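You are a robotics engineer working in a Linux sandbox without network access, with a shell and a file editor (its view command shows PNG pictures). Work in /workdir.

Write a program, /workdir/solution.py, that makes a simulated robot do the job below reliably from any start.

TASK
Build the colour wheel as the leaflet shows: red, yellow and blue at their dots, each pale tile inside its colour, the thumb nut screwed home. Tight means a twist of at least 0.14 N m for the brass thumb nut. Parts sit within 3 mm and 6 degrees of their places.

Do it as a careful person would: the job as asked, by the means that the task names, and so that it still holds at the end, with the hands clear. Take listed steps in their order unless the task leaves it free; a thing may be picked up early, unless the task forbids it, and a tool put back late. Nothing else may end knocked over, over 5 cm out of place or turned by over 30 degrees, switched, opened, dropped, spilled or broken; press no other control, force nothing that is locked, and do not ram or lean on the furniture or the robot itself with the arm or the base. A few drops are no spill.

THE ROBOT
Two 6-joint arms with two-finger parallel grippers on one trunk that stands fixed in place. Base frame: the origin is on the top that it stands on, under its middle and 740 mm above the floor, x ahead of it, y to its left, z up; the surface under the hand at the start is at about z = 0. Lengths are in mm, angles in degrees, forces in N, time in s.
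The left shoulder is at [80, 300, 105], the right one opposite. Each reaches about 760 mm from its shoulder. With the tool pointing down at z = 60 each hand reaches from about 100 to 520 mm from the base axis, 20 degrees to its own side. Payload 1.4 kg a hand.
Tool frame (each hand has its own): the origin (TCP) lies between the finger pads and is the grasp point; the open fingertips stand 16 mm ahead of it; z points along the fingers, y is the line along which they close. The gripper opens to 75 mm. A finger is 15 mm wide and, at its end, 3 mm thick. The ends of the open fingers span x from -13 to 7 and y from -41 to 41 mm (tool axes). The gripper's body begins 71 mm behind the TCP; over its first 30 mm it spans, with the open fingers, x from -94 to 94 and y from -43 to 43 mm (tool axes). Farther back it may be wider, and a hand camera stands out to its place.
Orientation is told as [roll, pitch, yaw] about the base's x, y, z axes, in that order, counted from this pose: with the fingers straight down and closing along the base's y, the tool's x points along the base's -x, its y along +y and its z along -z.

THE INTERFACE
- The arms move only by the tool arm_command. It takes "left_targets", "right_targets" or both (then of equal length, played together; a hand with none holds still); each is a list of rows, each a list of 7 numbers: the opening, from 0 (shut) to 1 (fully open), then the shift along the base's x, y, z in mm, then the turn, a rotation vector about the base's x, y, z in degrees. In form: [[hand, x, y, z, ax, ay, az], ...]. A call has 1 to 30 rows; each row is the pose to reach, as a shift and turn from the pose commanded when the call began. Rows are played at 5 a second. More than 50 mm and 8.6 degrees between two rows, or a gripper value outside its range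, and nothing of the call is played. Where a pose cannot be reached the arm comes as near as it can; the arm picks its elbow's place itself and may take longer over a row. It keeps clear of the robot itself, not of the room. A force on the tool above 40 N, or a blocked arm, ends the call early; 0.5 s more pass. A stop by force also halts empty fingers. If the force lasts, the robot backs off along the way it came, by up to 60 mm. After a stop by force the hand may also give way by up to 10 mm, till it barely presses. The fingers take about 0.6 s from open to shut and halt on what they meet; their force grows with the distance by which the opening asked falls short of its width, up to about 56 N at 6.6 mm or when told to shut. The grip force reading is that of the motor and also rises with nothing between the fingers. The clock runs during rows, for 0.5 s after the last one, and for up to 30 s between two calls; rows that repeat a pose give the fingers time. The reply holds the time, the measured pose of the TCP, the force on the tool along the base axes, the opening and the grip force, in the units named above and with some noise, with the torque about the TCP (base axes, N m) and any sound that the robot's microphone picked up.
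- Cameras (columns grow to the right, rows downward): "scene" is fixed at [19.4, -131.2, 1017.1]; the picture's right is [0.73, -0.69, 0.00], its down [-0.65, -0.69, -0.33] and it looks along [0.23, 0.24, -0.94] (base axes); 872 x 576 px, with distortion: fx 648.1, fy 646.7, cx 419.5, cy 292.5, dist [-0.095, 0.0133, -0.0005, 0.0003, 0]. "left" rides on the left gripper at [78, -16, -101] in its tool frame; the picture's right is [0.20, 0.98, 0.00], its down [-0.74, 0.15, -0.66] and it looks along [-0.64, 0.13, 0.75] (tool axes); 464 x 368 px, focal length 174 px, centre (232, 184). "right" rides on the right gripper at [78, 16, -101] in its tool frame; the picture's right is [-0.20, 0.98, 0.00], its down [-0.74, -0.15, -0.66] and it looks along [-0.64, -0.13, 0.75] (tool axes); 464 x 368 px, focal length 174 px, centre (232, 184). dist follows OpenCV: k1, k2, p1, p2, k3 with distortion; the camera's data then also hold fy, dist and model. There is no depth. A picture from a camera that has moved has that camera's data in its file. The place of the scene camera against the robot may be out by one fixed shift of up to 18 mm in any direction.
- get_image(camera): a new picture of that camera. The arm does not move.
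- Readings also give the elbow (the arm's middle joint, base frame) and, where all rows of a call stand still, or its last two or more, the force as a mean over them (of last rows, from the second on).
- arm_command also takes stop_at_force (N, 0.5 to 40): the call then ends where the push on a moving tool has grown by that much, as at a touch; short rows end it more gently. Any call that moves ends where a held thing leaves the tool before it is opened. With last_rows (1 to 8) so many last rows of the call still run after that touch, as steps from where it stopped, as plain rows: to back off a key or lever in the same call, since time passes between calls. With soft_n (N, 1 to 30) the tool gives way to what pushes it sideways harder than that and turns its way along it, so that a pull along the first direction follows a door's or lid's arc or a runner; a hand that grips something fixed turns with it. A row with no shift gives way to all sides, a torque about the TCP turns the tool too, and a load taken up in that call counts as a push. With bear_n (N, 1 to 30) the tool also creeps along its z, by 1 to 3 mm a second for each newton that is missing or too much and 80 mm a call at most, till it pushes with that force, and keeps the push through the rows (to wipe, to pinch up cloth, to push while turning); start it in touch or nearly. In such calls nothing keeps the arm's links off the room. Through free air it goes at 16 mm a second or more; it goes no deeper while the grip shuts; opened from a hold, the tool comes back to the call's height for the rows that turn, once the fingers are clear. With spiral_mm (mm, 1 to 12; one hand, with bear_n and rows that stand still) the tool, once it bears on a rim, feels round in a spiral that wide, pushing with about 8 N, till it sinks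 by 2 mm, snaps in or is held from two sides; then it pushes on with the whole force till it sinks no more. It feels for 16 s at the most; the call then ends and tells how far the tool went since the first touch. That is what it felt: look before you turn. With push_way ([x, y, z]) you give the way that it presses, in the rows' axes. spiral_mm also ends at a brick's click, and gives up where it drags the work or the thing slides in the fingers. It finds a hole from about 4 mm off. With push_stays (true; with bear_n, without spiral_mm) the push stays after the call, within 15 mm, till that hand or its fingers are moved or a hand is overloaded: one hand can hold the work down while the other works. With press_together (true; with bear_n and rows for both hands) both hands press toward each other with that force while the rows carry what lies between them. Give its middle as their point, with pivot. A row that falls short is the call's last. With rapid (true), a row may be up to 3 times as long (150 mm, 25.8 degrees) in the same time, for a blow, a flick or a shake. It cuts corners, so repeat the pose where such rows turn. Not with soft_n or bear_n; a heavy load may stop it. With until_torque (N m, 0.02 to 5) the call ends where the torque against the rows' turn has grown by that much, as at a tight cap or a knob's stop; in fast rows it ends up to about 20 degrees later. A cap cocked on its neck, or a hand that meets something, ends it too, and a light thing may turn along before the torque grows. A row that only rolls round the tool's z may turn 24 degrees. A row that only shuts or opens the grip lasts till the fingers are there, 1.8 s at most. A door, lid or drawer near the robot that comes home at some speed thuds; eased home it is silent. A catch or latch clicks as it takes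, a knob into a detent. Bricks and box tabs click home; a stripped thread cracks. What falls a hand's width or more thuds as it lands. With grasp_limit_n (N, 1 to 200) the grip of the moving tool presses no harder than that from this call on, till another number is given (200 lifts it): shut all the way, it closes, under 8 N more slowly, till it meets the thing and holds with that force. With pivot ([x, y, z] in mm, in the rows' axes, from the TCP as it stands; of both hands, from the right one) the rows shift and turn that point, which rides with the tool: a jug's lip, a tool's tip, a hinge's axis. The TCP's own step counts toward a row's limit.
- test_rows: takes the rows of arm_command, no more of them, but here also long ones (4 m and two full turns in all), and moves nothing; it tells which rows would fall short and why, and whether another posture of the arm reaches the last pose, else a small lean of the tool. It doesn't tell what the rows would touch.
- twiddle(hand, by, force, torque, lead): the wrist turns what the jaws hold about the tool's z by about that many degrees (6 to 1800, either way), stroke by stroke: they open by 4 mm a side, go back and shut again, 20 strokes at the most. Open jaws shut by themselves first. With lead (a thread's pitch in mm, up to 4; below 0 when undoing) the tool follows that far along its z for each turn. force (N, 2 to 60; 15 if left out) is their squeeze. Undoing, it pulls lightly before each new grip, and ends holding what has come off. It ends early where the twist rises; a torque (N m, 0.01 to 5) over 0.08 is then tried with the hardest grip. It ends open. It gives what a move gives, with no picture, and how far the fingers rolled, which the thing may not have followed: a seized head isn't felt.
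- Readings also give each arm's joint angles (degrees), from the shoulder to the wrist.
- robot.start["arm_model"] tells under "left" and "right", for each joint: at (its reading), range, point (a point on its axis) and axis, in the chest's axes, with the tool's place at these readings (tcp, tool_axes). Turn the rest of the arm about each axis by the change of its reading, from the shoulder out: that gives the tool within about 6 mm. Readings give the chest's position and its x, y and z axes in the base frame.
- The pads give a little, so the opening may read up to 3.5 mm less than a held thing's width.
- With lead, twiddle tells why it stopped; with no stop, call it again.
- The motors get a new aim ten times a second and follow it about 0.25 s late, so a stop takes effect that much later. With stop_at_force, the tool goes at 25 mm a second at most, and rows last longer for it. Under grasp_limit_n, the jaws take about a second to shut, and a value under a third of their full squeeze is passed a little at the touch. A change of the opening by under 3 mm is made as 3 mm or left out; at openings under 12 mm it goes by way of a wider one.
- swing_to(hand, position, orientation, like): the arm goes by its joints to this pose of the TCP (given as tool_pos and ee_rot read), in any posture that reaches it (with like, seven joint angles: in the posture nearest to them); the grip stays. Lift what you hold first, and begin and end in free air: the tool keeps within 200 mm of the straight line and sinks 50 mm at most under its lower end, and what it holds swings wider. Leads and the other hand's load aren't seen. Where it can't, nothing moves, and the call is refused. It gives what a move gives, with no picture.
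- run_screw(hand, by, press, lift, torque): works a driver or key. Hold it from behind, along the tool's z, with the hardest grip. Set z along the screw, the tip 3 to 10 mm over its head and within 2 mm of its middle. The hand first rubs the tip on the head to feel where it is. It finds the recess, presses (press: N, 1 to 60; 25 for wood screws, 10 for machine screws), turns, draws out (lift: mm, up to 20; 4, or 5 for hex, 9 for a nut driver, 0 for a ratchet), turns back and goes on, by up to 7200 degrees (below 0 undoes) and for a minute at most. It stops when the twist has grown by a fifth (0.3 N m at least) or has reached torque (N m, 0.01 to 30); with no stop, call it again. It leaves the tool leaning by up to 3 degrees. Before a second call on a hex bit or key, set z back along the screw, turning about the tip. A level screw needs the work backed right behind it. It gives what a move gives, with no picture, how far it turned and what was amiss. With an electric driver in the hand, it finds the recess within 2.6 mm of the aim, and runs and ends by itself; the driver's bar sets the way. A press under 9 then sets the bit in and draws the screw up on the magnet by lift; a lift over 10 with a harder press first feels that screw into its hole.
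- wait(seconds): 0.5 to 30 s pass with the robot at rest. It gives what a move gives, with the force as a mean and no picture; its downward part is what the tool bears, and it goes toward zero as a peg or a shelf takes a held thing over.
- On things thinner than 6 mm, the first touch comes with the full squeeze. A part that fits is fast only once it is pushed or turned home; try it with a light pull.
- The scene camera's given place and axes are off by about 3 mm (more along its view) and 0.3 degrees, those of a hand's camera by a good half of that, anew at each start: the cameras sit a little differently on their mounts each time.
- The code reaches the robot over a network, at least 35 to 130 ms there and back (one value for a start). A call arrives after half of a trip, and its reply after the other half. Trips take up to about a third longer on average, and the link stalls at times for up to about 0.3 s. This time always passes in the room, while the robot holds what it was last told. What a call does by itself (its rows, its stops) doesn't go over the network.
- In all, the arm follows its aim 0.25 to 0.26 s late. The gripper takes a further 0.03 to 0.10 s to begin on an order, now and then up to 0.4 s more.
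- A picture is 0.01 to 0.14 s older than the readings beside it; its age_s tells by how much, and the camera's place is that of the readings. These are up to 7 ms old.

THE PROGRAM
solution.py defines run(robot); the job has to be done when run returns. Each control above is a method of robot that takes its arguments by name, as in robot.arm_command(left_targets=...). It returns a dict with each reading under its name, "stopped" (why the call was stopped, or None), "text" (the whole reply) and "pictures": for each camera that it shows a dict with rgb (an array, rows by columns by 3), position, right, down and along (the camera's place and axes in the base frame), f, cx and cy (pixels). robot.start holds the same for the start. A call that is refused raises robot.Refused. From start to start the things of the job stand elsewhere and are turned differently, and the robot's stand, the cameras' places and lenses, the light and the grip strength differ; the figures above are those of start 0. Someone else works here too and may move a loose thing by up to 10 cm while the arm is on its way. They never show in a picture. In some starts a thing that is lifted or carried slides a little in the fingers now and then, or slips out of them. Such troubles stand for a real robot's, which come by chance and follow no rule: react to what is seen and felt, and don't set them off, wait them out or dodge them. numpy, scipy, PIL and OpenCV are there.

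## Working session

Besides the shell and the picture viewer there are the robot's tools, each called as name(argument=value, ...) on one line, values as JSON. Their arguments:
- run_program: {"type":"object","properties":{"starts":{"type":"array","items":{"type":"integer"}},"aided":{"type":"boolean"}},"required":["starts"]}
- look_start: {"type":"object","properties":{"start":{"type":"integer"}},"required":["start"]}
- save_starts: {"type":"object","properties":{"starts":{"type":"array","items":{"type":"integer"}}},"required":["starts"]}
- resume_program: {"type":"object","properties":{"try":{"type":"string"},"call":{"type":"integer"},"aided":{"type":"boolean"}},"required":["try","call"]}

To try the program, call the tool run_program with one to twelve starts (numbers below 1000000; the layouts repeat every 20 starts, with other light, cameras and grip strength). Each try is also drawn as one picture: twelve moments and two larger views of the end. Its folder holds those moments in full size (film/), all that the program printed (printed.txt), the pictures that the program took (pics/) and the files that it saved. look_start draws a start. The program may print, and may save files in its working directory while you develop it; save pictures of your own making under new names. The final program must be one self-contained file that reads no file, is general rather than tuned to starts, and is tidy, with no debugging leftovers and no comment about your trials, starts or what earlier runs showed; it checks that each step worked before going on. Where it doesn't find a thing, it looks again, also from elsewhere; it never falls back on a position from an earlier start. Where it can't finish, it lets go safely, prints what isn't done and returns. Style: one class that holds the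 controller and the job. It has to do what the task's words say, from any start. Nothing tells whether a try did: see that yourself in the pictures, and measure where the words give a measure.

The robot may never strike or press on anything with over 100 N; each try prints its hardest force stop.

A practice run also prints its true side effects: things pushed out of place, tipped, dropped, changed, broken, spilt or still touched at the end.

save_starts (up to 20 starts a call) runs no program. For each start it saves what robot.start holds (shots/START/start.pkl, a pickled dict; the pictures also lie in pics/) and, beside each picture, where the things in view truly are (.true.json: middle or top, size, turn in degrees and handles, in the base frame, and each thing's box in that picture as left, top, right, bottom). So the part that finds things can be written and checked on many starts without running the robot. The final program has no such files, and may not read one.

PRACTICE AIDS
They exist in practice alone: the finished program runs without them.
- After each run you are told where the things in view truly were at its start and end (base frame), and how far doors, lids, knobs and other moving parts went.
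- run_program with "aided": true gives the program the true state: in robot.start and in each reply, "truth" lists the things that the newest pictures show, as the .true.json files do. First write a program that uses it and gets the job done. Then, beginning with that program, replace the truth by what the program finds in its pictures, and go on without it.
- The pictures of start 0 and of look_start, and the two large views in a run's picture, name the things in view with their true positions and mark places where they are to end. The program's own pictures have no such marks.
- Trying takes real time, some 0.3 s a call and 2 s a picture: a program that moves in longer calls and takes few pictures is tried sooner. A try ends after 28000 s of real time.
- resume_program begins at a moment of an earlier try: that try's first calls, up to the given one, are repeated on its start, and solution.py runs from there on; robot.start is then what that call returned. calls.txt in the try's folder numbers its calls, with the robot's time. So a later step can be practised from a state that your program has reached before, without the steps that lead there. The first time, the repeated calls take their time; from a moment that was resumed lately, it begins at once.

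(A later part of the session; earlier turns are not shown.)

run_program(starts=[80002,80104,80206,80308,80409,80511,80614,80717,80815,80900])

```text
start 80002: the program ran to its end; ended at 1175 s after 511 calls; force stops 0; side effects: none; picture: runs/050_start80002/film.png
truly, at the start (base frame, mm): colour wheel board middle [253.0, 106.0, 34.0], turned -94.0 degrees; large red tile middle [292.0, -143.0, 18.0], turned -75.0 degrees; large orange tile middle [381.0, 427.0, 18.0], turned -102.0 degrees; large yellow tile middle [201.0, 426.0, 18.0], turned 80.0 degrees; large green tile middle [195.0, -154.0, 18.0], turned -89.0 degrees; large blue tile middle [287.0, 422.0, 18.0], turned -76.0 degrees; large purple tile middle [393.0, -132.0, 18.0], turned 103.0 degrees; small pale red tile middle [194.0, 306.0, 18.0], turned -60.0 degrees; small pale orange tile middle [275.0, -241.0, 18.0], turned 12.0 degrees; small pale yellow tile middle [344.0, -230.0, 18.0], turned -163.0 degrees; small pale green tile middle [327.0, 310.0, 18.0], turned -110.0 degrees; small pale purple tile middle [262.0, 305.0, 18.0], turned 70.0 degrees; wooden spacer middle [396.0, 306.0, 16.0], turned -90.0 degrees; black pointer middle [267.0, -299.0, 11.0], turned -83.0 degrees; brass thumb nut middle [410.0, -261.0, 11.0], turned 97.0 degrees; tile tray middle [293.0, 375.0, 7.0], turned -90.0 degrees
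truly, at the end (base frame, mm): colour wheel board middle [253.0, 106.0, 34.0], turned -94.0 degrees; large red tile middle [327.0, 101.0, 25.0], turned -94.0 degrees; large orange tile middle [286.0, 40.0, 25.0], turned -154.0 degrees; large yellow tile middle [211.0, 44.0, 25.0], turned 146.0 degrees; large green tile middle [179.0, 111.0, 25.0], turned 86.0 degrees; large blue tile middle [220.0, 173.0, 25.0], turned 26.0 degrees; large purple tile middle [295.0, 169.0, 25.0], turned -34.0 degrees; small pale red tile middle [290.0, 104.0, 25.0], turned -94.0 degrees; small pale orange tile middle [270.0, 73.0, 25.0], turned -154.0 degrees; small pale yellow tile middle [232.0, 75.0, 25.0], turned 146.0 degrees; small pale green tile middle [216.0, 109.0, 25.0], turned 87.0 degrees; small pale blue tile middle [237.0, 139.0, 25.0], turned 27.0 degrees; small pale purple tile middle [274.0, 137.0, 25.0], turned -34.0 degrees; wooden spacer middle [253.0, 107.0, 31.0], turned 57.0 degrees; black pointer middle [253.0, 106.0, 50.0], turned 27.0 degrees; brass thumb nut middle [253.0, 106.0, 65.0], turned 123.0 degrees
The colour wheel is built and its nut is tight.

start 80104: the program ran to its end; ended at 1284 s after 568 calls; force stops 0; side effects: none; picture: runs/050_start80104/film.png
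truly, at the start (base frame, mm): colour wheel board middle [349.0, 107.0, 34.0], turned -97.0 degrees; large red tile middle [350.0, -142.0, 18.0], turned -84.0 degrees; large orange tile middle [454.0, 431.0, 18.0], turned -102.0 degrees; large yellow tile middle [273.0, 431.0, 18.0], turned 80.0 degrees; large green tile middle [252.0, -138.0, 18.0], turned -98.0 degrees; large blue tile middle [360.0, 409.0, 18.0], turned 117.0 degrees; large purple tile middle [451.0, -147.0, 18.0], turned 94.0 degrees; small pale red tile middle [266.0, 311.0, 18.0], turned -60.0 degrees; small pale orange tile middle [317.0, -236.0, 18.0], turned 3.0 degrees; small pale yellow tile middle [387.0, -236.0, 18.0], turned -172.0 degrees; small pale green tile middle [399.0, 314.0, 18.0], turned -110.0 degrees; small pale purple tile middle [334.0, 310.0, 18.0], turned 70.0 degrees; wooden spacer middle [468.0, 310.0, 16.0], turned -90.0 degrees; black pointer middle [300.0, -292.0, 11.0], turned -92.0 degrees; brass thumb nut middle [448.0, -277.0, 11.0], turned 88.0 degrees; tile tray middle [365.0, 380.0, 7.0], turned -90.0 degrees
truly, at the end (base frame, mm): colour wheel board middle [349.0, 107.0, 34.0], turned -97.0 degrees; large red tile middle [422.0, 99.0, 25.0], turned -97.0 degrees; large orange tile middle [379.0, 39.0, 25.0], turned -157.0 degrees; large yellow tile middle [304.0, 47.0, 25.0], turned 143.0 degrees; large green tile middle [275.0, 117.0, 25.0], turned 83.0 degrees; large blue tile middle [319.0, 176.0, 25.0], turned 23.0 degrees; large purple tile middle [393.0, 167.0, 25.0], turned -37.0 degrees; small pale red tile middle [385.0, 103.0, 25.0], turned -97.0 degrees; small pale orange tile middle [364.0, 73.0, 25.0], turned -157.0 degrees; small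 pale yellow tile middle [327.0, 78.0, 25.0], turned 143.0 degrees; small pale green tile middle [312.0, 112.0, 25.0], turned 83.0 degrees; small pale blue tile middle [334.0, 141.0, 25.0], turned 23.0 degrees; small pale purple tile middle [371.0, 137.0, 25.0], turned -37.0 degrees; wooden spacer middle [348.0, 107.0, 31.0], turned -126.0 degrees; black pointer middle [348.0, 107.0, 50.0], turned -157.0 degrees; brass thumb nut middle [349.0, 107.0, 65.0], turned 170.0 degrees
The colour wheel is built and its nut is tight.

start 80206: the program ran to its end; ended at 1160 s after 530 calls; force stops 0; side effects: none; picture: runs/050_start80206/film.png
truly, at the start (base frame, mm): colour wheel board middle [268.0, 48.0, 34.0], turned -97.0 degrees; large red tile middle [293.0, -188.0, 18.0], turned -81.0 degrees; large orange tile middle [404.0, 381.0, 18.0], turned -102.0 degrees; large yellow tile middle [223.0, 381.0, 18.0], turned 80.0 degrees; large green tile middle [195.0, -189.0, 18.0], turned -95.0 degrees; large blue tile middle [310.0, 377.0, 18.0], turned -76.0 degrees; large purple tile middle [394.0, -186.0, 18.0], turned 97.0 degrees; small pale red tile middle [216.0, 261.0, 18.0], turned -60.0 degrees; small pale orange tile middle [266.0, -283.0, 18.0], turned 6.0 degrees; small pale yellow tile middle [336.0, -279.0, 18.0], turned -169.0 degrees; small pale green tile middle [349.0, 264.0, 18.0], turned -110.0 degrees; small pale blue tile middle [196.0, -285.0, 18.0], turned -19.0 degrees; small pale purple tile middle [284.0, 260.0, 18.0], turned 70.0 degrees; wooden spacer middle [418.0, 260.0, 16.0], turned -90.0 degrees; black pointer middle [252.0, -340.0, 11.0], turned -89.0 degrees; brass thumb nut middle [399.0, -317.0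, 11.0], turned 91.0 degrees
truly, at the end (base frame, mm): colour wheel board middle [268.0, 48.0, 34.0], turned -97.0 degrees; large red tile middle [342.0, 38.0, 25.0], turned -98.0 degrees; large orange tile middle [297.0, -20.0, 25.0], turned -157.0 degrees; large yellow tile middle [223.0, -12.0, 25.0], turned 143.0 degrees; large green tile middle [194.0, 57.0, 25.0], turned 83.0 degrees; large blue tile middle [240.0, 116.0, 25.0], turned 23.0 degrees; large purple tile middle [314.0, 107.0, 25.0], turned -37.0 degrees; small pale red tile middle [305.0, 44.0, 25.0], turned -97.0 degrees; small pale orange tile middle [282.0, 13.0, 25.0], turned -157.0 degrees; small pale yellow tile middle [246.0, 19.0, 25.0], turned 143.0 degrees; small pale green tile middle [231.0, 53.0, 25.0], turned 83.0 degrees; small pale blue tile middle [254.0, 82.0, 25.0], turned 22.0 degrees; small pale purple tile middle [291.0, 78.0, 25.0], turned -37.0 degrees; wooden spacer middle [268.0, 48.0, 31.0], turned -128.0 degrees; black pointer middle [268.0, 48.0, 50.0], turned 22.0 degrees; brass thumb nut middle [268.0, 48.0, 65.0], turned 173.0 degrees
The colour wheel is built and its nut is tight.

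start 80308: the program ran to its end; ended at 1178 s after 512 calls; force stops 0; side effects: none; picture: runs/050_start80308/film.png
truly, at the start (base frame, mm): colour wheel board middle [323.0, 88.0, 34.0], turned -90.0 degrees; large red tile middle [365.0, -120.0, 18.0], turned -82.0 degrees; large orange tile middle [444.0, 401.0, 18.0], turned -105.0 degrees; large yellow tile middle [264.0, 412.0, 18.0], turned 77.0 degrees; large green tile middle [267.0, -120.0, 18.0], turned -96.0 degrees; large blue tile middle [350.0, 403.0, 18.0], turned -79.0 degrees; large purple tile middle [465.0, -122.0, 18.0], turned 96.0 degrees; small pale red tile middle [251.0, 292.0, 18.0], turned -63.0 degrees; small pale orange tile middle [335.0, -215.0, 18.0], turned 5.0 degrees; small pale yellow tile middle [405.0, -213.0, 18.0], turned -170.0 degrees; small pale green tile middle [383.0, 288.0, 18.0], turned -113.0 degrees; small pale blue tile middle [265.0, -215.0, 18.0], turned -20.0 degrees; small pale purple tile middle [318.0, 287.0, 18.0], turned 67.0 degrees; wooden spacer middle [452.0, 280.0, 16.0], turned -93.0 degrees; black pointer middle [320.0, -272.0, 11.0], turned -90.0 degrees; brass thumb nut middle [467.0, -252.0, 11.0], turned 90.0 degrees
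truly, at the end (base frame, mm): colour wheel board middle [323.0, 88.0, 34.0], turned -90.0 degrees; large red tile middle [397.0, 88.0, 25.0], turned -90.0 degrees; large orange tile middle [359.0, 24.0, 25.0], turned -150.0 degrees; large yellow tile middle [285.0, 23.0, 25.0], turned 150.0 degrees; large green tile middle [248.0, 88.0, 25.0], turned 90.0 degrees; large blue tile middle [286.0, 153.0, 25.0], turned 30.0 degrees; large purple tile middle [360.0, 153.0, 25.0], turned -30.0 degrees; small pale red tile middle [360.0, 89.0, 25.0], turned -91.0 degrees; small pale orange tile middle [341.0, 56.0, 25.0], turned -150.0 degrees; small pale yellow tile middle [304.0, 56.0, 25.0], turned 151.0 degrees; small pale green tile middle [285.0, 88.0, 25.0], turned 90.0 degrees; small pale blue tile middle [305.0, 121.0, 25.0], turned 30.0 degrees; small pale purple tile middle [342.0, 121.0, 25.0], turned -30.0 degrees; wooden spacer middle [322.0, 88.0, 31.0], turned 58.0 degrees; black pointer middle [323.0, 88.0, 50.0], turned -151.0 degrees; brass thumb nut middle [323.0, 88.0, 65.0], turned -59.0 degrees
The colour wheel is built and its nut is tight.

start 80409: the program ran to its end; ended at 1064 s after 470 calls; force stops 0; side effects: none; picture: runs/050_start80409/film.png
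truly, at the start (base frame, mm): colour wheel board middle [358.0, -6.0, 34.0], turned -88.0 degrees; large red tile middle [348.0, -247.0, 18.0], turned -175.0 degrees; large orange tile middle [437.0, 319.0, 18.0], turned -103.0 degrees; large yellow tile middle [257.0, 322.0, 18.0], turned 79.0 degrees; large green tile middle [245.0, -213.0, 18.0], turned -101.0 degrees; large blue tile middle [343.0, 316.0, 18.0], turned -77.0 degrees; large purple tile middle [443.0, -232.0, 18.0], turned 91.0 degrees; small pale red tile middle [248.0, 202.0, 18.0], turned -61.0 degrees; small pale orange tile middle [305.0, -314.0, 18.0], turned 0.0 degrees; small pale yellow tile middle [375.0, -318.0, 18.0], turned -175.0 degrees; small pale green tile middle [381.0, 203.0, 18.0], turned -111.0 degrees; small pale blue tile middle [235.0, -308.0, 18.0], turned -25.0 degrees; small pale purple tile middle [316.0, 199.0, 18.0], turned 69.0 degrees; wooden spacer middle [450.0, 198.0, 16.0], turned -91.0 degrees; black pointer middle [286.0, -370.0, 11.0], turned -95.0 degrees; brass thumb nut middle [434.0, -362.0, 11.0], turned 85.0 degrees
truly, at the end (base frame, mm): colour wheel board middle [358.0, -6.0, 34.0], turned -89.0 degrees; large red tile middle [433.0, -4.0, 25.0], turned -89.0 degrees; large orange tile middle [396.0, -70.0, 25.0], turned -149.0 degrees; large yellow tile middle [323.0, -71.0, 25.0], turned 152.0 degrees; large green tile middle [283.0, -7.0, 25.0], turned 91.0 degrees; large blue tile middle [319.0, 57.0, 25.0], turned 32.0 degrees; large purple tile middle [393.0, 60.0, 25.0], turned -29.0 degrees; small pale red tile middle [395.0, -5.0, 25.0], turned -89.0 degrees; small pale orange tile middle [377.0, -37.0, 25.0], turned -149.0 degrees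; small pale yellow tile middle [340.0, -38.0, 25.0], turned 152.0 degrees; small pale green tile middle [321.0, -7.0, 25.0], turned 92.0 degrees; small pale blue tile middle [339.0, 26.0, 25.0], turned 31.0 degrees; small pale purple tile middle [375.0, 27.0, 25.0], turned -28.0 degrees; wooden spacer middle [358.0, -5.0, 31.0], turned -148.0 degrees; black pointer middle [358.0, -6.0, 50.0], turned -149.0 degrees; brass thumb nut middle [358.0, -6.0, 65.0], turned -34.0 degrees
The large red tile needs another try.
The colour wheel is built and its nut is tight.

start 80511: the program ran to its end; ended at 1081 s after 492 calls; force stops 0; side effects: none; picture: runs/050_start80511/film.png
truly, at the start (base frame, mm): colour wheel board middle [351.0, -52.0, 34.0], turned -85.0 degrees; large red tile middle [347.0, -283.0, 18.0], turned -81.0 degrees; large orange tile middle [440.0, 274.0, 18.0], turned -101.0 degrees; large yellow tile middle [260.0, 270.0, 18.0], turned 81.0 degrees; large green tile middle [249.0, -283.0, 18.0], turned -95.0 degrees; large blue tile middle [346.0, 268.0, 18.0], turned -75.0 degrees; large purple tile middle [448.0, -282.0, 18.0], turned 97.0 degrees; small pale orange tile middle [319.0, -378.0, 18.0], turned 6.0 degrees; small pale yellow tile middle [389.0, -375.0, 18.0], turned -169.0 degrees; small pale green tile middle [388.0, 156.0, 18.0], turned -109.0 degrees; small pale blue tile middle [249.0, -379.0, 18.0], turned -19.0 degrees; small pale purple tile middle [323.0, 150.0, 18.0], turned 71.0 degrees; wooden spacer middle [457.0, 154.0, 16.0], turned -89.0 degrees; black pointer middle [305.0, -435.0, 11.0], turned -89.0 degrees; brass thumb nut middle [452.0, -413.0, 11.0], turned 91.0 degrees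; tile and pointer tray middle [349.0, -342.0, 7.0], turned -89.0 degrees
truly, at the end (base frame, mm): colour wheel board middle [353.0, -51.0, 34.0], turned -85.0 degrees; large red tile middle [427.0, -46.0, 25.0], turned -85.0 degrees; large orange tile middle [395.0, -113.0, 25.0], turned -145.0 degrees; large yellow tile middle [321.0, -119.0, 25.0], turned 155.0 degrees; large green tile middle [279.0, -57.0, 25.0], turned 95.0 degrees; large blue tile middle [310.0, 10.0, 25.0], turned 34.0 degrees; large purple tile middle [385.0, 16.0, 25.0], turned -25.0 degrees; small pale red tile middle [389.0, -49.0, 25.0], turned -85.0 degrees; small pale orange tile middle [373.0, -83.0, 25.0], turned -146.0 degrees; small pale yellow tile middle [337.0, -85.0, 25.0], turned 155.0 degrees; small pale green tile middle [316.0, -55.0, 25.0], turned 95.0 degrees; small pale blue tile middle [331.0, -21.0, 25.0], turned 34.0 degrees; small pale purple tile middle [368.0, -17.0, 25.0], turned -25.0 degrees; wooden spacer middle [352.0, -51.0, 31.0], turned 34.0 degrees; black pointer middle [352.0, -52.0, 50.0], turned -146.0 degrees; brass thumb nut middle [353.0, -51.0, 65.0], turned 155.0 degrees
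The colour wheel is built and its nut is tight.

start 80614: the program ran to its end; ended at 1034 s after 465 calls; force stops 0; side effects: none; picture: runs/050_start80614/film.png
truly, at the start (base frame, mm): colour wheel board middle [294.0, -2.0, 34.0], turned -83.0 degrees; large red tile middle [297.0, -224.0, 18.0], turned -83.0 degrees; large orange tile middle [404.0, 331.0, 18.0], turned -102.0 degrees; large yellow tile middle [223.0, 331.0, 18.0], turned 80.0 degrees; large green tile middle [199.0, -222.0, 18.0], turned -97.0 degrees; large blue tile middle [310.0, 327.0, 18.0], turned -76.0 degrees; large purple tile middle [398.0, -227.0, 18.0], turned 95.0 degrees; small pale red tile middle [216.0, 211.0, 18.0], turned -60.0 degrees; small pale orange tile middle [266.0, -318.0, 18.0], turned 4.0 degrees; small pale yellow tile middle [336.0, -317.0, 18.0], turned -171.0 degrees; small pale green tile middle [349.0, 214.0, 18.0], turned -110.0 degrees; small pale blue tile middle [196.0, -317.0, 18.0], turned -21.0 degrees; small pale purple tile middle [284.0, 210.0, 18.0], turned 70.0 degrees; wooden spacer middle [418.0, 210.0, 16.0], turned -90.0 degrees; black pointer middle [250.0, -375.0, 11.0], turned -91.0 degrees; brass thumb nut middle [397.0, -357.0, 11.0], turned 89.0 degrees
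truly, at the end (base frame, mm): colour wheel board middle [295.0, -3.0, 34.0], turned -83.0 degrees; large red tile middle [369.0, 6.0, 25.0], turned -83.0 degrees; large orange tile middle [340.0, -62.0, 25.0], turned -143.0 degrees; large yellow tile middle [266.0, -71.0, 25.0], turned 157.0 degrees; large green tile middle [221.0, -12.0, 25.0], turned 97.0 degrees; large blue tile middle [251.0, 57.0, 25.0], turned 37.0 degrees; large purple tile middle [325.0, 66.0, 25.0], turned -23.0 degrees; small pale red tile middle [332.0, 2.0, 25.0], turned -83.0 degrees; small pale orange tile middle [317.0, -32.0, 25.0], turned -143.0 degrees; small pale yellow tile middle [280.0, -36.0, 25.0], turned 157.0 degrees; small pale green tile middle [259.0, -7.0, 25.0], turned 97.0 degrees; small pale blue tile middle [273.0, 26.0, 25.0], turned 37.0 degrees; small pale purple tile middle [310.0, 32.0, 25.0], turned -23.0 degrees; wooden spacer middle [295.0, -2.0, 31.0], turned 66.0 degrees; black pointer middle [295.0, -3.0, 50.0], turned -143.0 degrees; brass thumb nut middle [295.0, -3.0, 65.0], turned 126.0 degrees
The colour wheel is built and its nut is tight.

start 80717: the program ran to its end; ended at 1129 s after 529 calls; force stops 0; side effects: none; picture: runs/050_start80717/film.png
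truly, at the start (base frame, mm): colour wheel board middle [250.0, 53.0, 34.0], turned -89.0 degrees; large red tile middle [293.0, -176.0, 18.0], turned -87.0 degrees; large orange tile middle [383.0, 366.0, 18.0], turned -101.0 degrees; large yellow tile middle [203.0, 364.0, 18.0], turned 81.0 degrees; large green tile middle [196.0, -166.0, 18.0], turned -101.0 degrees; large blue tile middle [289.0, 361.0, 18.0], turned -75.0 degrees; large purple tile middle [393.0, -186.0, 18.0], turned 91.0 degrees; small pale red tile middle [198.0, 243.0, 18.0], turned -59.0 degrees; small pale orange tile middle [255.0, -267.0, 18.0], turned 0.0 degrees; small pale yellow tile middle [325.0, -272.0, 18.0], turned -175.0 degrees; small pale green tile middle [330.0, 249.0, 18.0], turned -109.0 degrees; small pale purple tile middle [265.0, 243.0, 18.0], turned 71.0 degrees; wooden spacer middle [399.0, 245.0, 16.0], turned -89.0 degrees; black pointer middle [235.0, -323.0, 11.0], turned -95.0 degrees; brass thumb nut middle [383.0, -316.0, 11.0], turned 85.0 degrees; tile tray middle [295.0, 314.0, 7.0], turned -89.0 degrees
truly, at the end (base frame, mm): colour wheel board middle [250.0, 51.0, 34.0], turned -89.0 degrees; large red tile middle [325.0, 52.0, 25.0], turned -89.0 degrees; large orange tile middle [288.0, -12.0, 25.0], turned -149.0 degrees; large yellow tile middle [214.0, -14.0, 25.0], turned 151.0 degrees; large green tile middle [176.0, 50.0, 25.0], turned 90.0 degrees; large blue tile middle [212.0, 115.0, 25.0], turned 31.0 degrees; large purple tile middle [287.0, 116.0, 25.0], turned -29.0 degrees; small pale red tile middle [287.0, 53.0, 25.0], turned -89.0 degrees; small pale orange tile middle [269.0, 20.0, 25.0], turned -149.0 degrees; small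 pale yellow tile middle [232.0, 19.0, 25.0], turned 150.0 degrees; small pale green tile middle [213.0, 52.0, 25.0], turned 91.0 degrees; small pale blue tile middle [231.0, 83.0, 25.0], turned 31.0 degrees; small pale purple tile middle [268.0, 84.0, 25.0], turned -29.0 degrees; wooden spacer middle [250.0, 52.0, 31.0], turned -149.0 degrees; black pointer middle [250.0, 51.0, 50.0], turned 31.0 degrees; brass thumb nut middle [250.0, 51.0, 65.0], turned 176.0 degrees
The colour wheel is built and its nut is tight.

start 80815: the program ran to its end; ended at 1287 s after 577 calls; force stops 0; side effects: none; picture: runs/050_start80815/film.png
truly, at the start (base frame, mm): colour wheel board middle [374.0, 45.0, 34.0], turned 179.0 degrees; large red tile middle [349.0, -184.0, 18.0], turned -79.0 degrees; large orange tile middle [425.0, 371.0, 18.0], turned -101.0 degrees; large yellow tile middle [245.0, 370.0, 18.0], turned 81.0 degrees; large green tile middle [251.0, -189.0, 18.0], turned -93.0 degrees; large blue tile middle [331.0, 367.0, 18.0], turned -75.0 degrees; large purple tile middle [449.0, -179.0, 18.0], turned 99.0 degrees; small pale red tile middle [239.0, 250.0, 18.0], turned -59.0 degrees; small pale orange tile middle [325.0, -280.0, 18.0], turned 8.0 degrees; small pale yellow tile middle [394.0, -274.0, 18.0], turned -167.0 degrees; small pale green tile middle [372.0, 254.0, 18.0], turned -109.0 degrees; small pale blue tile middle [254.0, -284.0, 18.0], turned -17.0 degrees; small pale purple tile middle [307.0, 249.0, 18.0], turned 71.0 degrees; wooden spacer middle [441.0, 251.0, 16.0], turned -89.0 degrees; black pointer middle [313.0, -338.0, 11.0], turned -87.0 degrees; brass thumb nut middle [459.0, -309.0, 11.0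], turned 93.0 degrees
truly, at the end (base frame, mm): colour wheel board middle [374.0, 44.0, 34.0], turned 179.0 degrees; large red tile middle [373.0, -31.0, 25.0], turned 179.0 degrees; large orange tile middle [309.0, 8.0, 25.0], turned 119.0 degrees; large yellow tile middle [309.0, 82.0, 25.0], turned 59.0 degrees; large green tile middle [374.0, 119.0, 25.0], turned -1.0 degrees; large blue tile middle [439.0, 81.0, 25.0], turned -60.0 degrees; large purple tile middle [438.0, 5.0, 25.0], turned -121.0 degrees; small pale red tile middle [374.0, 6.0, 25.0], turned 179.0 degrees; small pale orange tile middle [341.0, 25.0, 25.0], turned 119.0 degrees; small pale yellow tile middle [341.0, 62.0, 25.0], turned 60.0 degrees; small pale green tile middle [374.0, 81.0, 25.0], turned -1.0 degrees; small pale blue tile middle [406.0, 61.0, 25.0], turned -61.0 degrees; small pale purple tile middle [405.0, 25.0, 25.0], turned -121.0 degrees; wooden spacer middle [374.0, 44.0, 31.0], turned -121.0 degrees; black pointer middle [374.0, 43.0, 50.0], turned -61.0 degrees; brass thumb nut middle [374.0, 44.0, 65.0], turned -56.0 degrees
The pale blue tile needs another try.
The pale blue tile needs another try.
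The pale blue tile needs another try.
The pale blue tile needs another try.
The colour wheel is built and its nut is tight.

start 80900: the program ran to its end; ended at 1521 s after 670 calls; force stops 0; side effects: none; picture: runs/050_start80900/film.png
truly, at the start (base frame, mm): colour wheel board middle [374.0, 117.0, 34.0], turned -89.0 degrees; large red tile middle [356.0, -140.0, 18.0], turned -86.0 degrees; large orange tile middle [454.0, 431.0, 18.0], turned -102.0 degrees; large yellow tile middle [273.0, 431.0, 18.0], turned 80.0 degrees; large green tile middle [258.0, -132.0, 18.0], turned -100.0 degrees; large blue tile middle [360.0, 427.0, 18.0], turned -76.0 degrees; large purple tile middle [456.0, -149.0, 18.0], turned 92.0 degrees; small pale red tile middle [266.0, 311.0, 18.0], turned -60.0 degrees; small pale orange tile middle [319.0, -233.0, 18.0], turned 1.0 degrees; small pale yellow tile middle [389.0, -236.0, 18.0], turned -174.0 degrees; small pale green tile middle [399.0, 314.0, 18.0], turned -110.0 degrees; small pale blue tile middle [249.0, -227.0, 18.0], turned -24.0 degrees; small pale purple tile middle [334.0, 310.0, 18.0], turned 70.0 degrees; wooden spacer middle [468.0, 310.0, 16.0], turned -90.0 degrees; black pointer middle [300.0, -288.0, 11.0], turned -94.0 degrees; brass thumb nut middle [448.0, -279.0, 11.0], turned 86.0 degrees
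truly, at the end (base frame, mm): colour wheel board middle [374.0, 118.0, 34.0], turned -89.0 degrees; large red tile middle [449.0, 119.0, 25.0], turned -89.0 degrees; large orange tile middle [412.0, 54.0, 25.0], turned -149.0 degrees; large yellow tile middle [338.0, 52.0, 25.0], turned 151.0 degrees; large green tile middle [300.0, 116.0, 25.0], turned 91.0 degrees; large blue tile middle [337.0, 182.0, 25.0], turned 31.0 degrees; large purple tile middle [411.0, 183.0, 25.0], turned -30.0 degrees; small pale red tile middle [412.0, 118.0, 25.0], turned -90.0 degrees; small pale orange tile middle [394.0, 86.0, 25.0], turned -149.0 degrees; small pale yellow tile middle [357.0, 85.0, 25.0], turned 151.0 degrees; small pale green tile middle [337.0, 117.0, 25.0], turned 90.0 degrees; small pale blue tile middle [355.0, 149.0, 25.0], turned 31.0 degrees; small pale purple tile middle [393.0, 150.0, 25.0], turned -29.0 degrees; wooden spacer middle [374.0, 117.0, 31.0], turned 31.0 degrees; black pointer middle [375.0, 117.0, 50.0], turned 31.0 degrees; brass thumb nut middle [374.0, 118.0, 65.0], turned 176.0 degrees
The large green tile needs another try.
The colour wheel is built and its nut is tight.
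```

```bash
cd /workdir && awk '$1>=466 && $1<=566' runs/049_start70515/notes.txt | grep -v " board " | cut -c1-215; grep -h -E "PLAN pale blue|TIPPED pale blue|PUT BACK pale blue" runs/0{36_start515,42_start515,39_start615}/notes.txt | cut -c1-140
```

```text
 466.8 c213 p70 shut 11.30 touched True z 2.49 seen 0.48 off [-0.19 1.00 0.07]
 468.3 c215 p71 grip 0.88 100 change [-1.40 -0.85 -0.34 0.18 0.22 -0.52] at [6.14 -0.47 26.24] loose 0.91 [5.90 -0.56 27.23] [-0.22 1.34 0.38] true dz 1.1 tilt 0 at [252.0, -285.0, 43.0] yaw -17.0
 473.2 c217 p72 grip 0.87 100 change [-1.50 -0.76 -0.30 0.08 0.14 -0.95] at [6.20 -0.36 26.18] loose 0.87 [6.25 -0.38 26.35] [0.10 0.77 0.93] true dz 0.7 tilt 10 at [408.0, 65.0, 107.0] yaw -60.0
 473.2 c217 p72 lineup [12.96 1.05 64.92 0.60 -0.52 -0.12]
 478.5 c219 p72 ease miss [-0.24 -1.55 -5.66 -0.75 0.45 -0.38] F [-0.50 0.00 -0.40]
 478.5 c220 p73 grip 0.75 100 change [-1.76 -0.96 -0.39 0.15 -0.12 0.07] at [6.52 -0.49 26.22] loose 0.74 [6.15 -0.50 26.78] [-0.46 -1.42 -0.40] true dz 0.5 tilt 9 at [406.0, 62.0, 35.0] yaw -60.0
 478.5 c220 p73 lineup [-2.72 -0.83 -5.86 -0.47 0.58 0.89]
 481.4 c221 p73 ease miss [1.15 0.74 1.56 0.08 -0.11 0.09] F [4.20 4.60 1.20]
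 481.4 c222 p74 grip 0.69 100 change [-1.64 -0.90 -0.35 0.03 0.10 -0.28] at [6.38 -0.46 26.20] loose 0.69 [6.55 -0.47 26.21] [0.07 2.01 0.30] true dz 0.0 tilt 10 at [407.0, 65.0, 43.0] yaw -61.0
 481.4 c222 p74 lineup [0.92 0.53 1.57 -0.11 0.13 -0.40]
 481.4 c222 p74 colour check pale blue tile 0.24 0.24
 488.1 c223 p74 ease miss [-1.52 -1.25 6.86 -0.20 -0.00 -0.12] F [1.30 3.10 5.00]
 488.1 c223 p74 TIPPED pale blue tile [-1.93 -0.39 6.88 -0.18 0.10 -0.12]
 492.3 c225 p74 ease miss [-1.49 0.00 0.82 -0.07 0.24 0.20] F [-1.40 -1.60 -1.70]
 492.3 c226 p75 grip 0.70 99 change [-1.76 -0.93 -0.43 -0.05 0.00 -0.00] at [6.51 -0.46 26.26] loose 0.71 [6.08 -0.42 26.44] [0.27 -11.79 -0.48] true dz 0.5 tilt 9 at [406.0, 63.0, 43.0] yaw -60.0
 492.3 c226 p75 lineup [-1.26 0.16 1.89 0.06 0.16 0.29]
 492.3 c226 p75 colour check pale blue tile 0.23 0.23
 499.0 c227 p75 ease miss [-2.18 -2.29 6.77 -0.36 0.11 -0.11] F [-2.00 -2.00 3.40]
 499.0 c227 p75 TIPPED pale blue tile [-3.11 -1.02 6.81 -0.26 0.27 -0.11]
 500.4 c228 p75 PUT BACK pale blue tile
 508.5 c230 p75 ease miss [1.23 0.58 9.23 0.46 -0.34 -0.28] F [-0.70 -0.10 4.80]
 511.6 c232 p75 PLAN pale blue tile right cost 0.98 yaw -75.00 lean 0.00 relay False [405.72 64.40]
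 517.1 c234 p76 refit 0.93 121 [-2.15 0.68 -1.67] z 1.03 tilt 0.76 [221.29 0.27 0.93 0.00] 0.10
 520.8 c235 p76 ease miss [0.17 0.57 3.90 -0.32 -0.11 0.18] F [0.00 -0.50 0.10]
 520.8 c236 p77 refit 0.90 99 [1.06 0.17 -0.74] z 0.29 tilt 0.84 [214.85 0.31 0.88 0.00] 0.10
 523.7 c237 p77 ease miss [1.08 0.01 9.00 -0.14 -0.60 -0.24] F [1.20 0.20 6.50]
 527.1 c239 p77 shut 11.50 touched True z 2.29 seen 0.29 off [-0.03 1.72 -0.08]
 528.7 c241 p78 grip 0.95 62 change [-0.99 0.59 -0.03 -0.27 -0.13 -1.63] at [2.49 -0.81 26.10] loose 0.97 [2.28 -0.83 25.58] [0.12 -2.46 1.99] true dz 1.5 tilt 0 at [253.0, -284.0, 46.0] yaw -18.0
 533.2 c243 p79 grip 0.92 62 change [-0.98 0.88 0.08 -0.13 -0.11 -1.77] at [2.77 -0.73 25.99] loose 0.89 [3.00 -0.67 24.13] [0.13 -2.65 1.94] true dz 3.1 tilt 10 at [406.0, 62.0, 111.0] yaw -60.0
 533.2 c243 p79 lineup [10.48 -0.57 69.04 0.60 -0.80 -0.35]
 538.4 c245 p79 ease miss [-1.10 -0.69 -1.15 -0.77 0.41 0.08] F [-1.20 -1.40 -1.20]
 538.4 c246 p80 grip 0.93 61 change [-0.89 0.65 0.03 -0.20 -0.09 -1.24] at [2.52 -0.70 26.04] loose 0.94 [2.50 -0.70 25.21] [0.18 -2.11 1.56] true dz 1.6 tilt 9 at [407.0, 63.0, 40.0] yaw -60.0
 538.4 c246 p80 lineup [-1.25 -1.04 -1.42 -0.49 0.83 0.68]
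 538.4 c246 p80 colour check pale blue tile 0.19 0.19
 545.1 c247 p80 ease miss [6.92 5.09 6.30 1.17 -2.26 0.25] F [-2.00 -2.30 3.40]
 545.1 c247 p80 TIPPED pale blue tile [9.71 0.92 6.22 -0.11 -2.54 0.24]
 549.5 c249 p80 ease miss [-0.32 -0.57 -2.06 -0.38 0.14 -0.40] F [-0.90 -0.80 -1.10]
 549.5 c250 p81 grip 0.93 61 change [-0.88 0.58 0.01 -0.23 -0.11 -1.46] at [2.46 -0.70 26.06] loose 0.95 [2.39 -0.73 25.21] [0.20 -2.35 1.73] true dz 1.6 tilt 9 at [408.0, 62.0, 40.0] yaw -61.0
 549.5 c250 p81 lineup [-5.34 -3.49 -0.71 -0.46 0.28 -1.21]
 552.6 c251 p81 ease miss [1.59 0.49 6.02 0.16 -0.70 -0.07] F [-1.20 -0.50 -0.80]
 552.6 c252 p82 grip 0.92 61 change [-0.90 0.56 0.02 -0.24 -0.13 -0.98] at [2.44 -0.72 26.05] loose 0.95 [2.42 -0.76 24.86] [0.24 -2.90 1.55] true dz 2.4 tilt 10 at [411.0, 68.0, 48.0] yaw -60.0
 552.6 c252 p82 lineup [2.63 -0.35 6.73 -0.17 -0.70 0.55]
 555.7 c253 p82 ease miss [-0.26 -0.87 -2.06 -0.17 0.04 -0.06] F [-1.20 -0.90 -0.70]
 555.7 c254 p83 grip 0.95 61 change [-0.94 0.53 0.03 -0.24 -0.12 -1.27] at [2.42 -0.77 26.04] loose 0.95 [2.52 -0.69 24.77] [0.17 -2.68 1.70] true dz 1.9 tilt 9 at [410.0, 66.0, 39.0] yaw -61.0
 555.7 c254 p83 lineup [-0.94 -0.96 -1.69 -0.09 0.14 -0.34]
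 555.7 c254 p83 colour check pale blue tile 0.18 0.18
 562.5 c255 p83 ease miss [0.57 -0.47 -0.04 1.31 -1.38 -0.01] F [5.60 4.60 5.80]
 562.5 c255 p83 TIPPED pale blue tile [1.10 -0.49 -0.06 0.44 -1.85 -0.01]
 565.8 c258 p84 seated pale blue tile 0.69 120 [0.53 -0.79 -0.05 -0.22 -0.13 0.16] 0.15 
 565.8 c258 p84 CHECKPOINT before pale yellow tile
 565.8 c258 p84 PLAN pale yellow tile right cost 0.35 yaw 0.00 lean 0.00 relay False [342.72 68.82]
 362.4 c173 p63 PLAN pale blue tile right cost 1.67 yaw -75.00 lean 0.00 relay False [405.94 65.61]
 406.8 c193 p70 TIPPED pale blue tile [1.75 0.46 -0.60 -0.10 -0.60 0.40]
 383.5 c181 p63 PLAN pale blue tile right cost 1.32 yaw -75.00 lean 0.00 relay False [405.38 65.52]
 430.4 c202 p70 TIPPED pale blue tile [-1.41 -2.26 7.47 -0.02 -1.93 0.20]
 441.5 c206 p71 TIPPED pale blue tile [0.22 -1.01 1.41 0.17 -2.05 -0.09]
 405.8 c182 p63 PLAN pale blue tile right cost 1.34 yaw -75.00 lean 0.00 relay False [406.85 64.94]
 446.9 c199 p68 TIPPED pale blue tile [1.08 -0.89 -0.54 -0.33 -0.37 0.49]
```

```bash
cd /workdir && cmp solution.py runs/050_start80002/solution.py && cmp solution.py runs/048_start70005/solution.py && echo "solution.py is the file that ran all 22"; awk 'length>120' solution.py | wc -l; grep -c -E "#DEV|self\.note|truth|pickle|open\(" solution.py; grep -l "another try" runs/0{48,50}*/printed.txt | wc -l; grep -l -E "isn't in the fingers|Not done|Stopped" runs/0{48,50}*/printed.txt | wc -l
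```

```text
solution.py is the file that ran all 22
0
0
7
0
```

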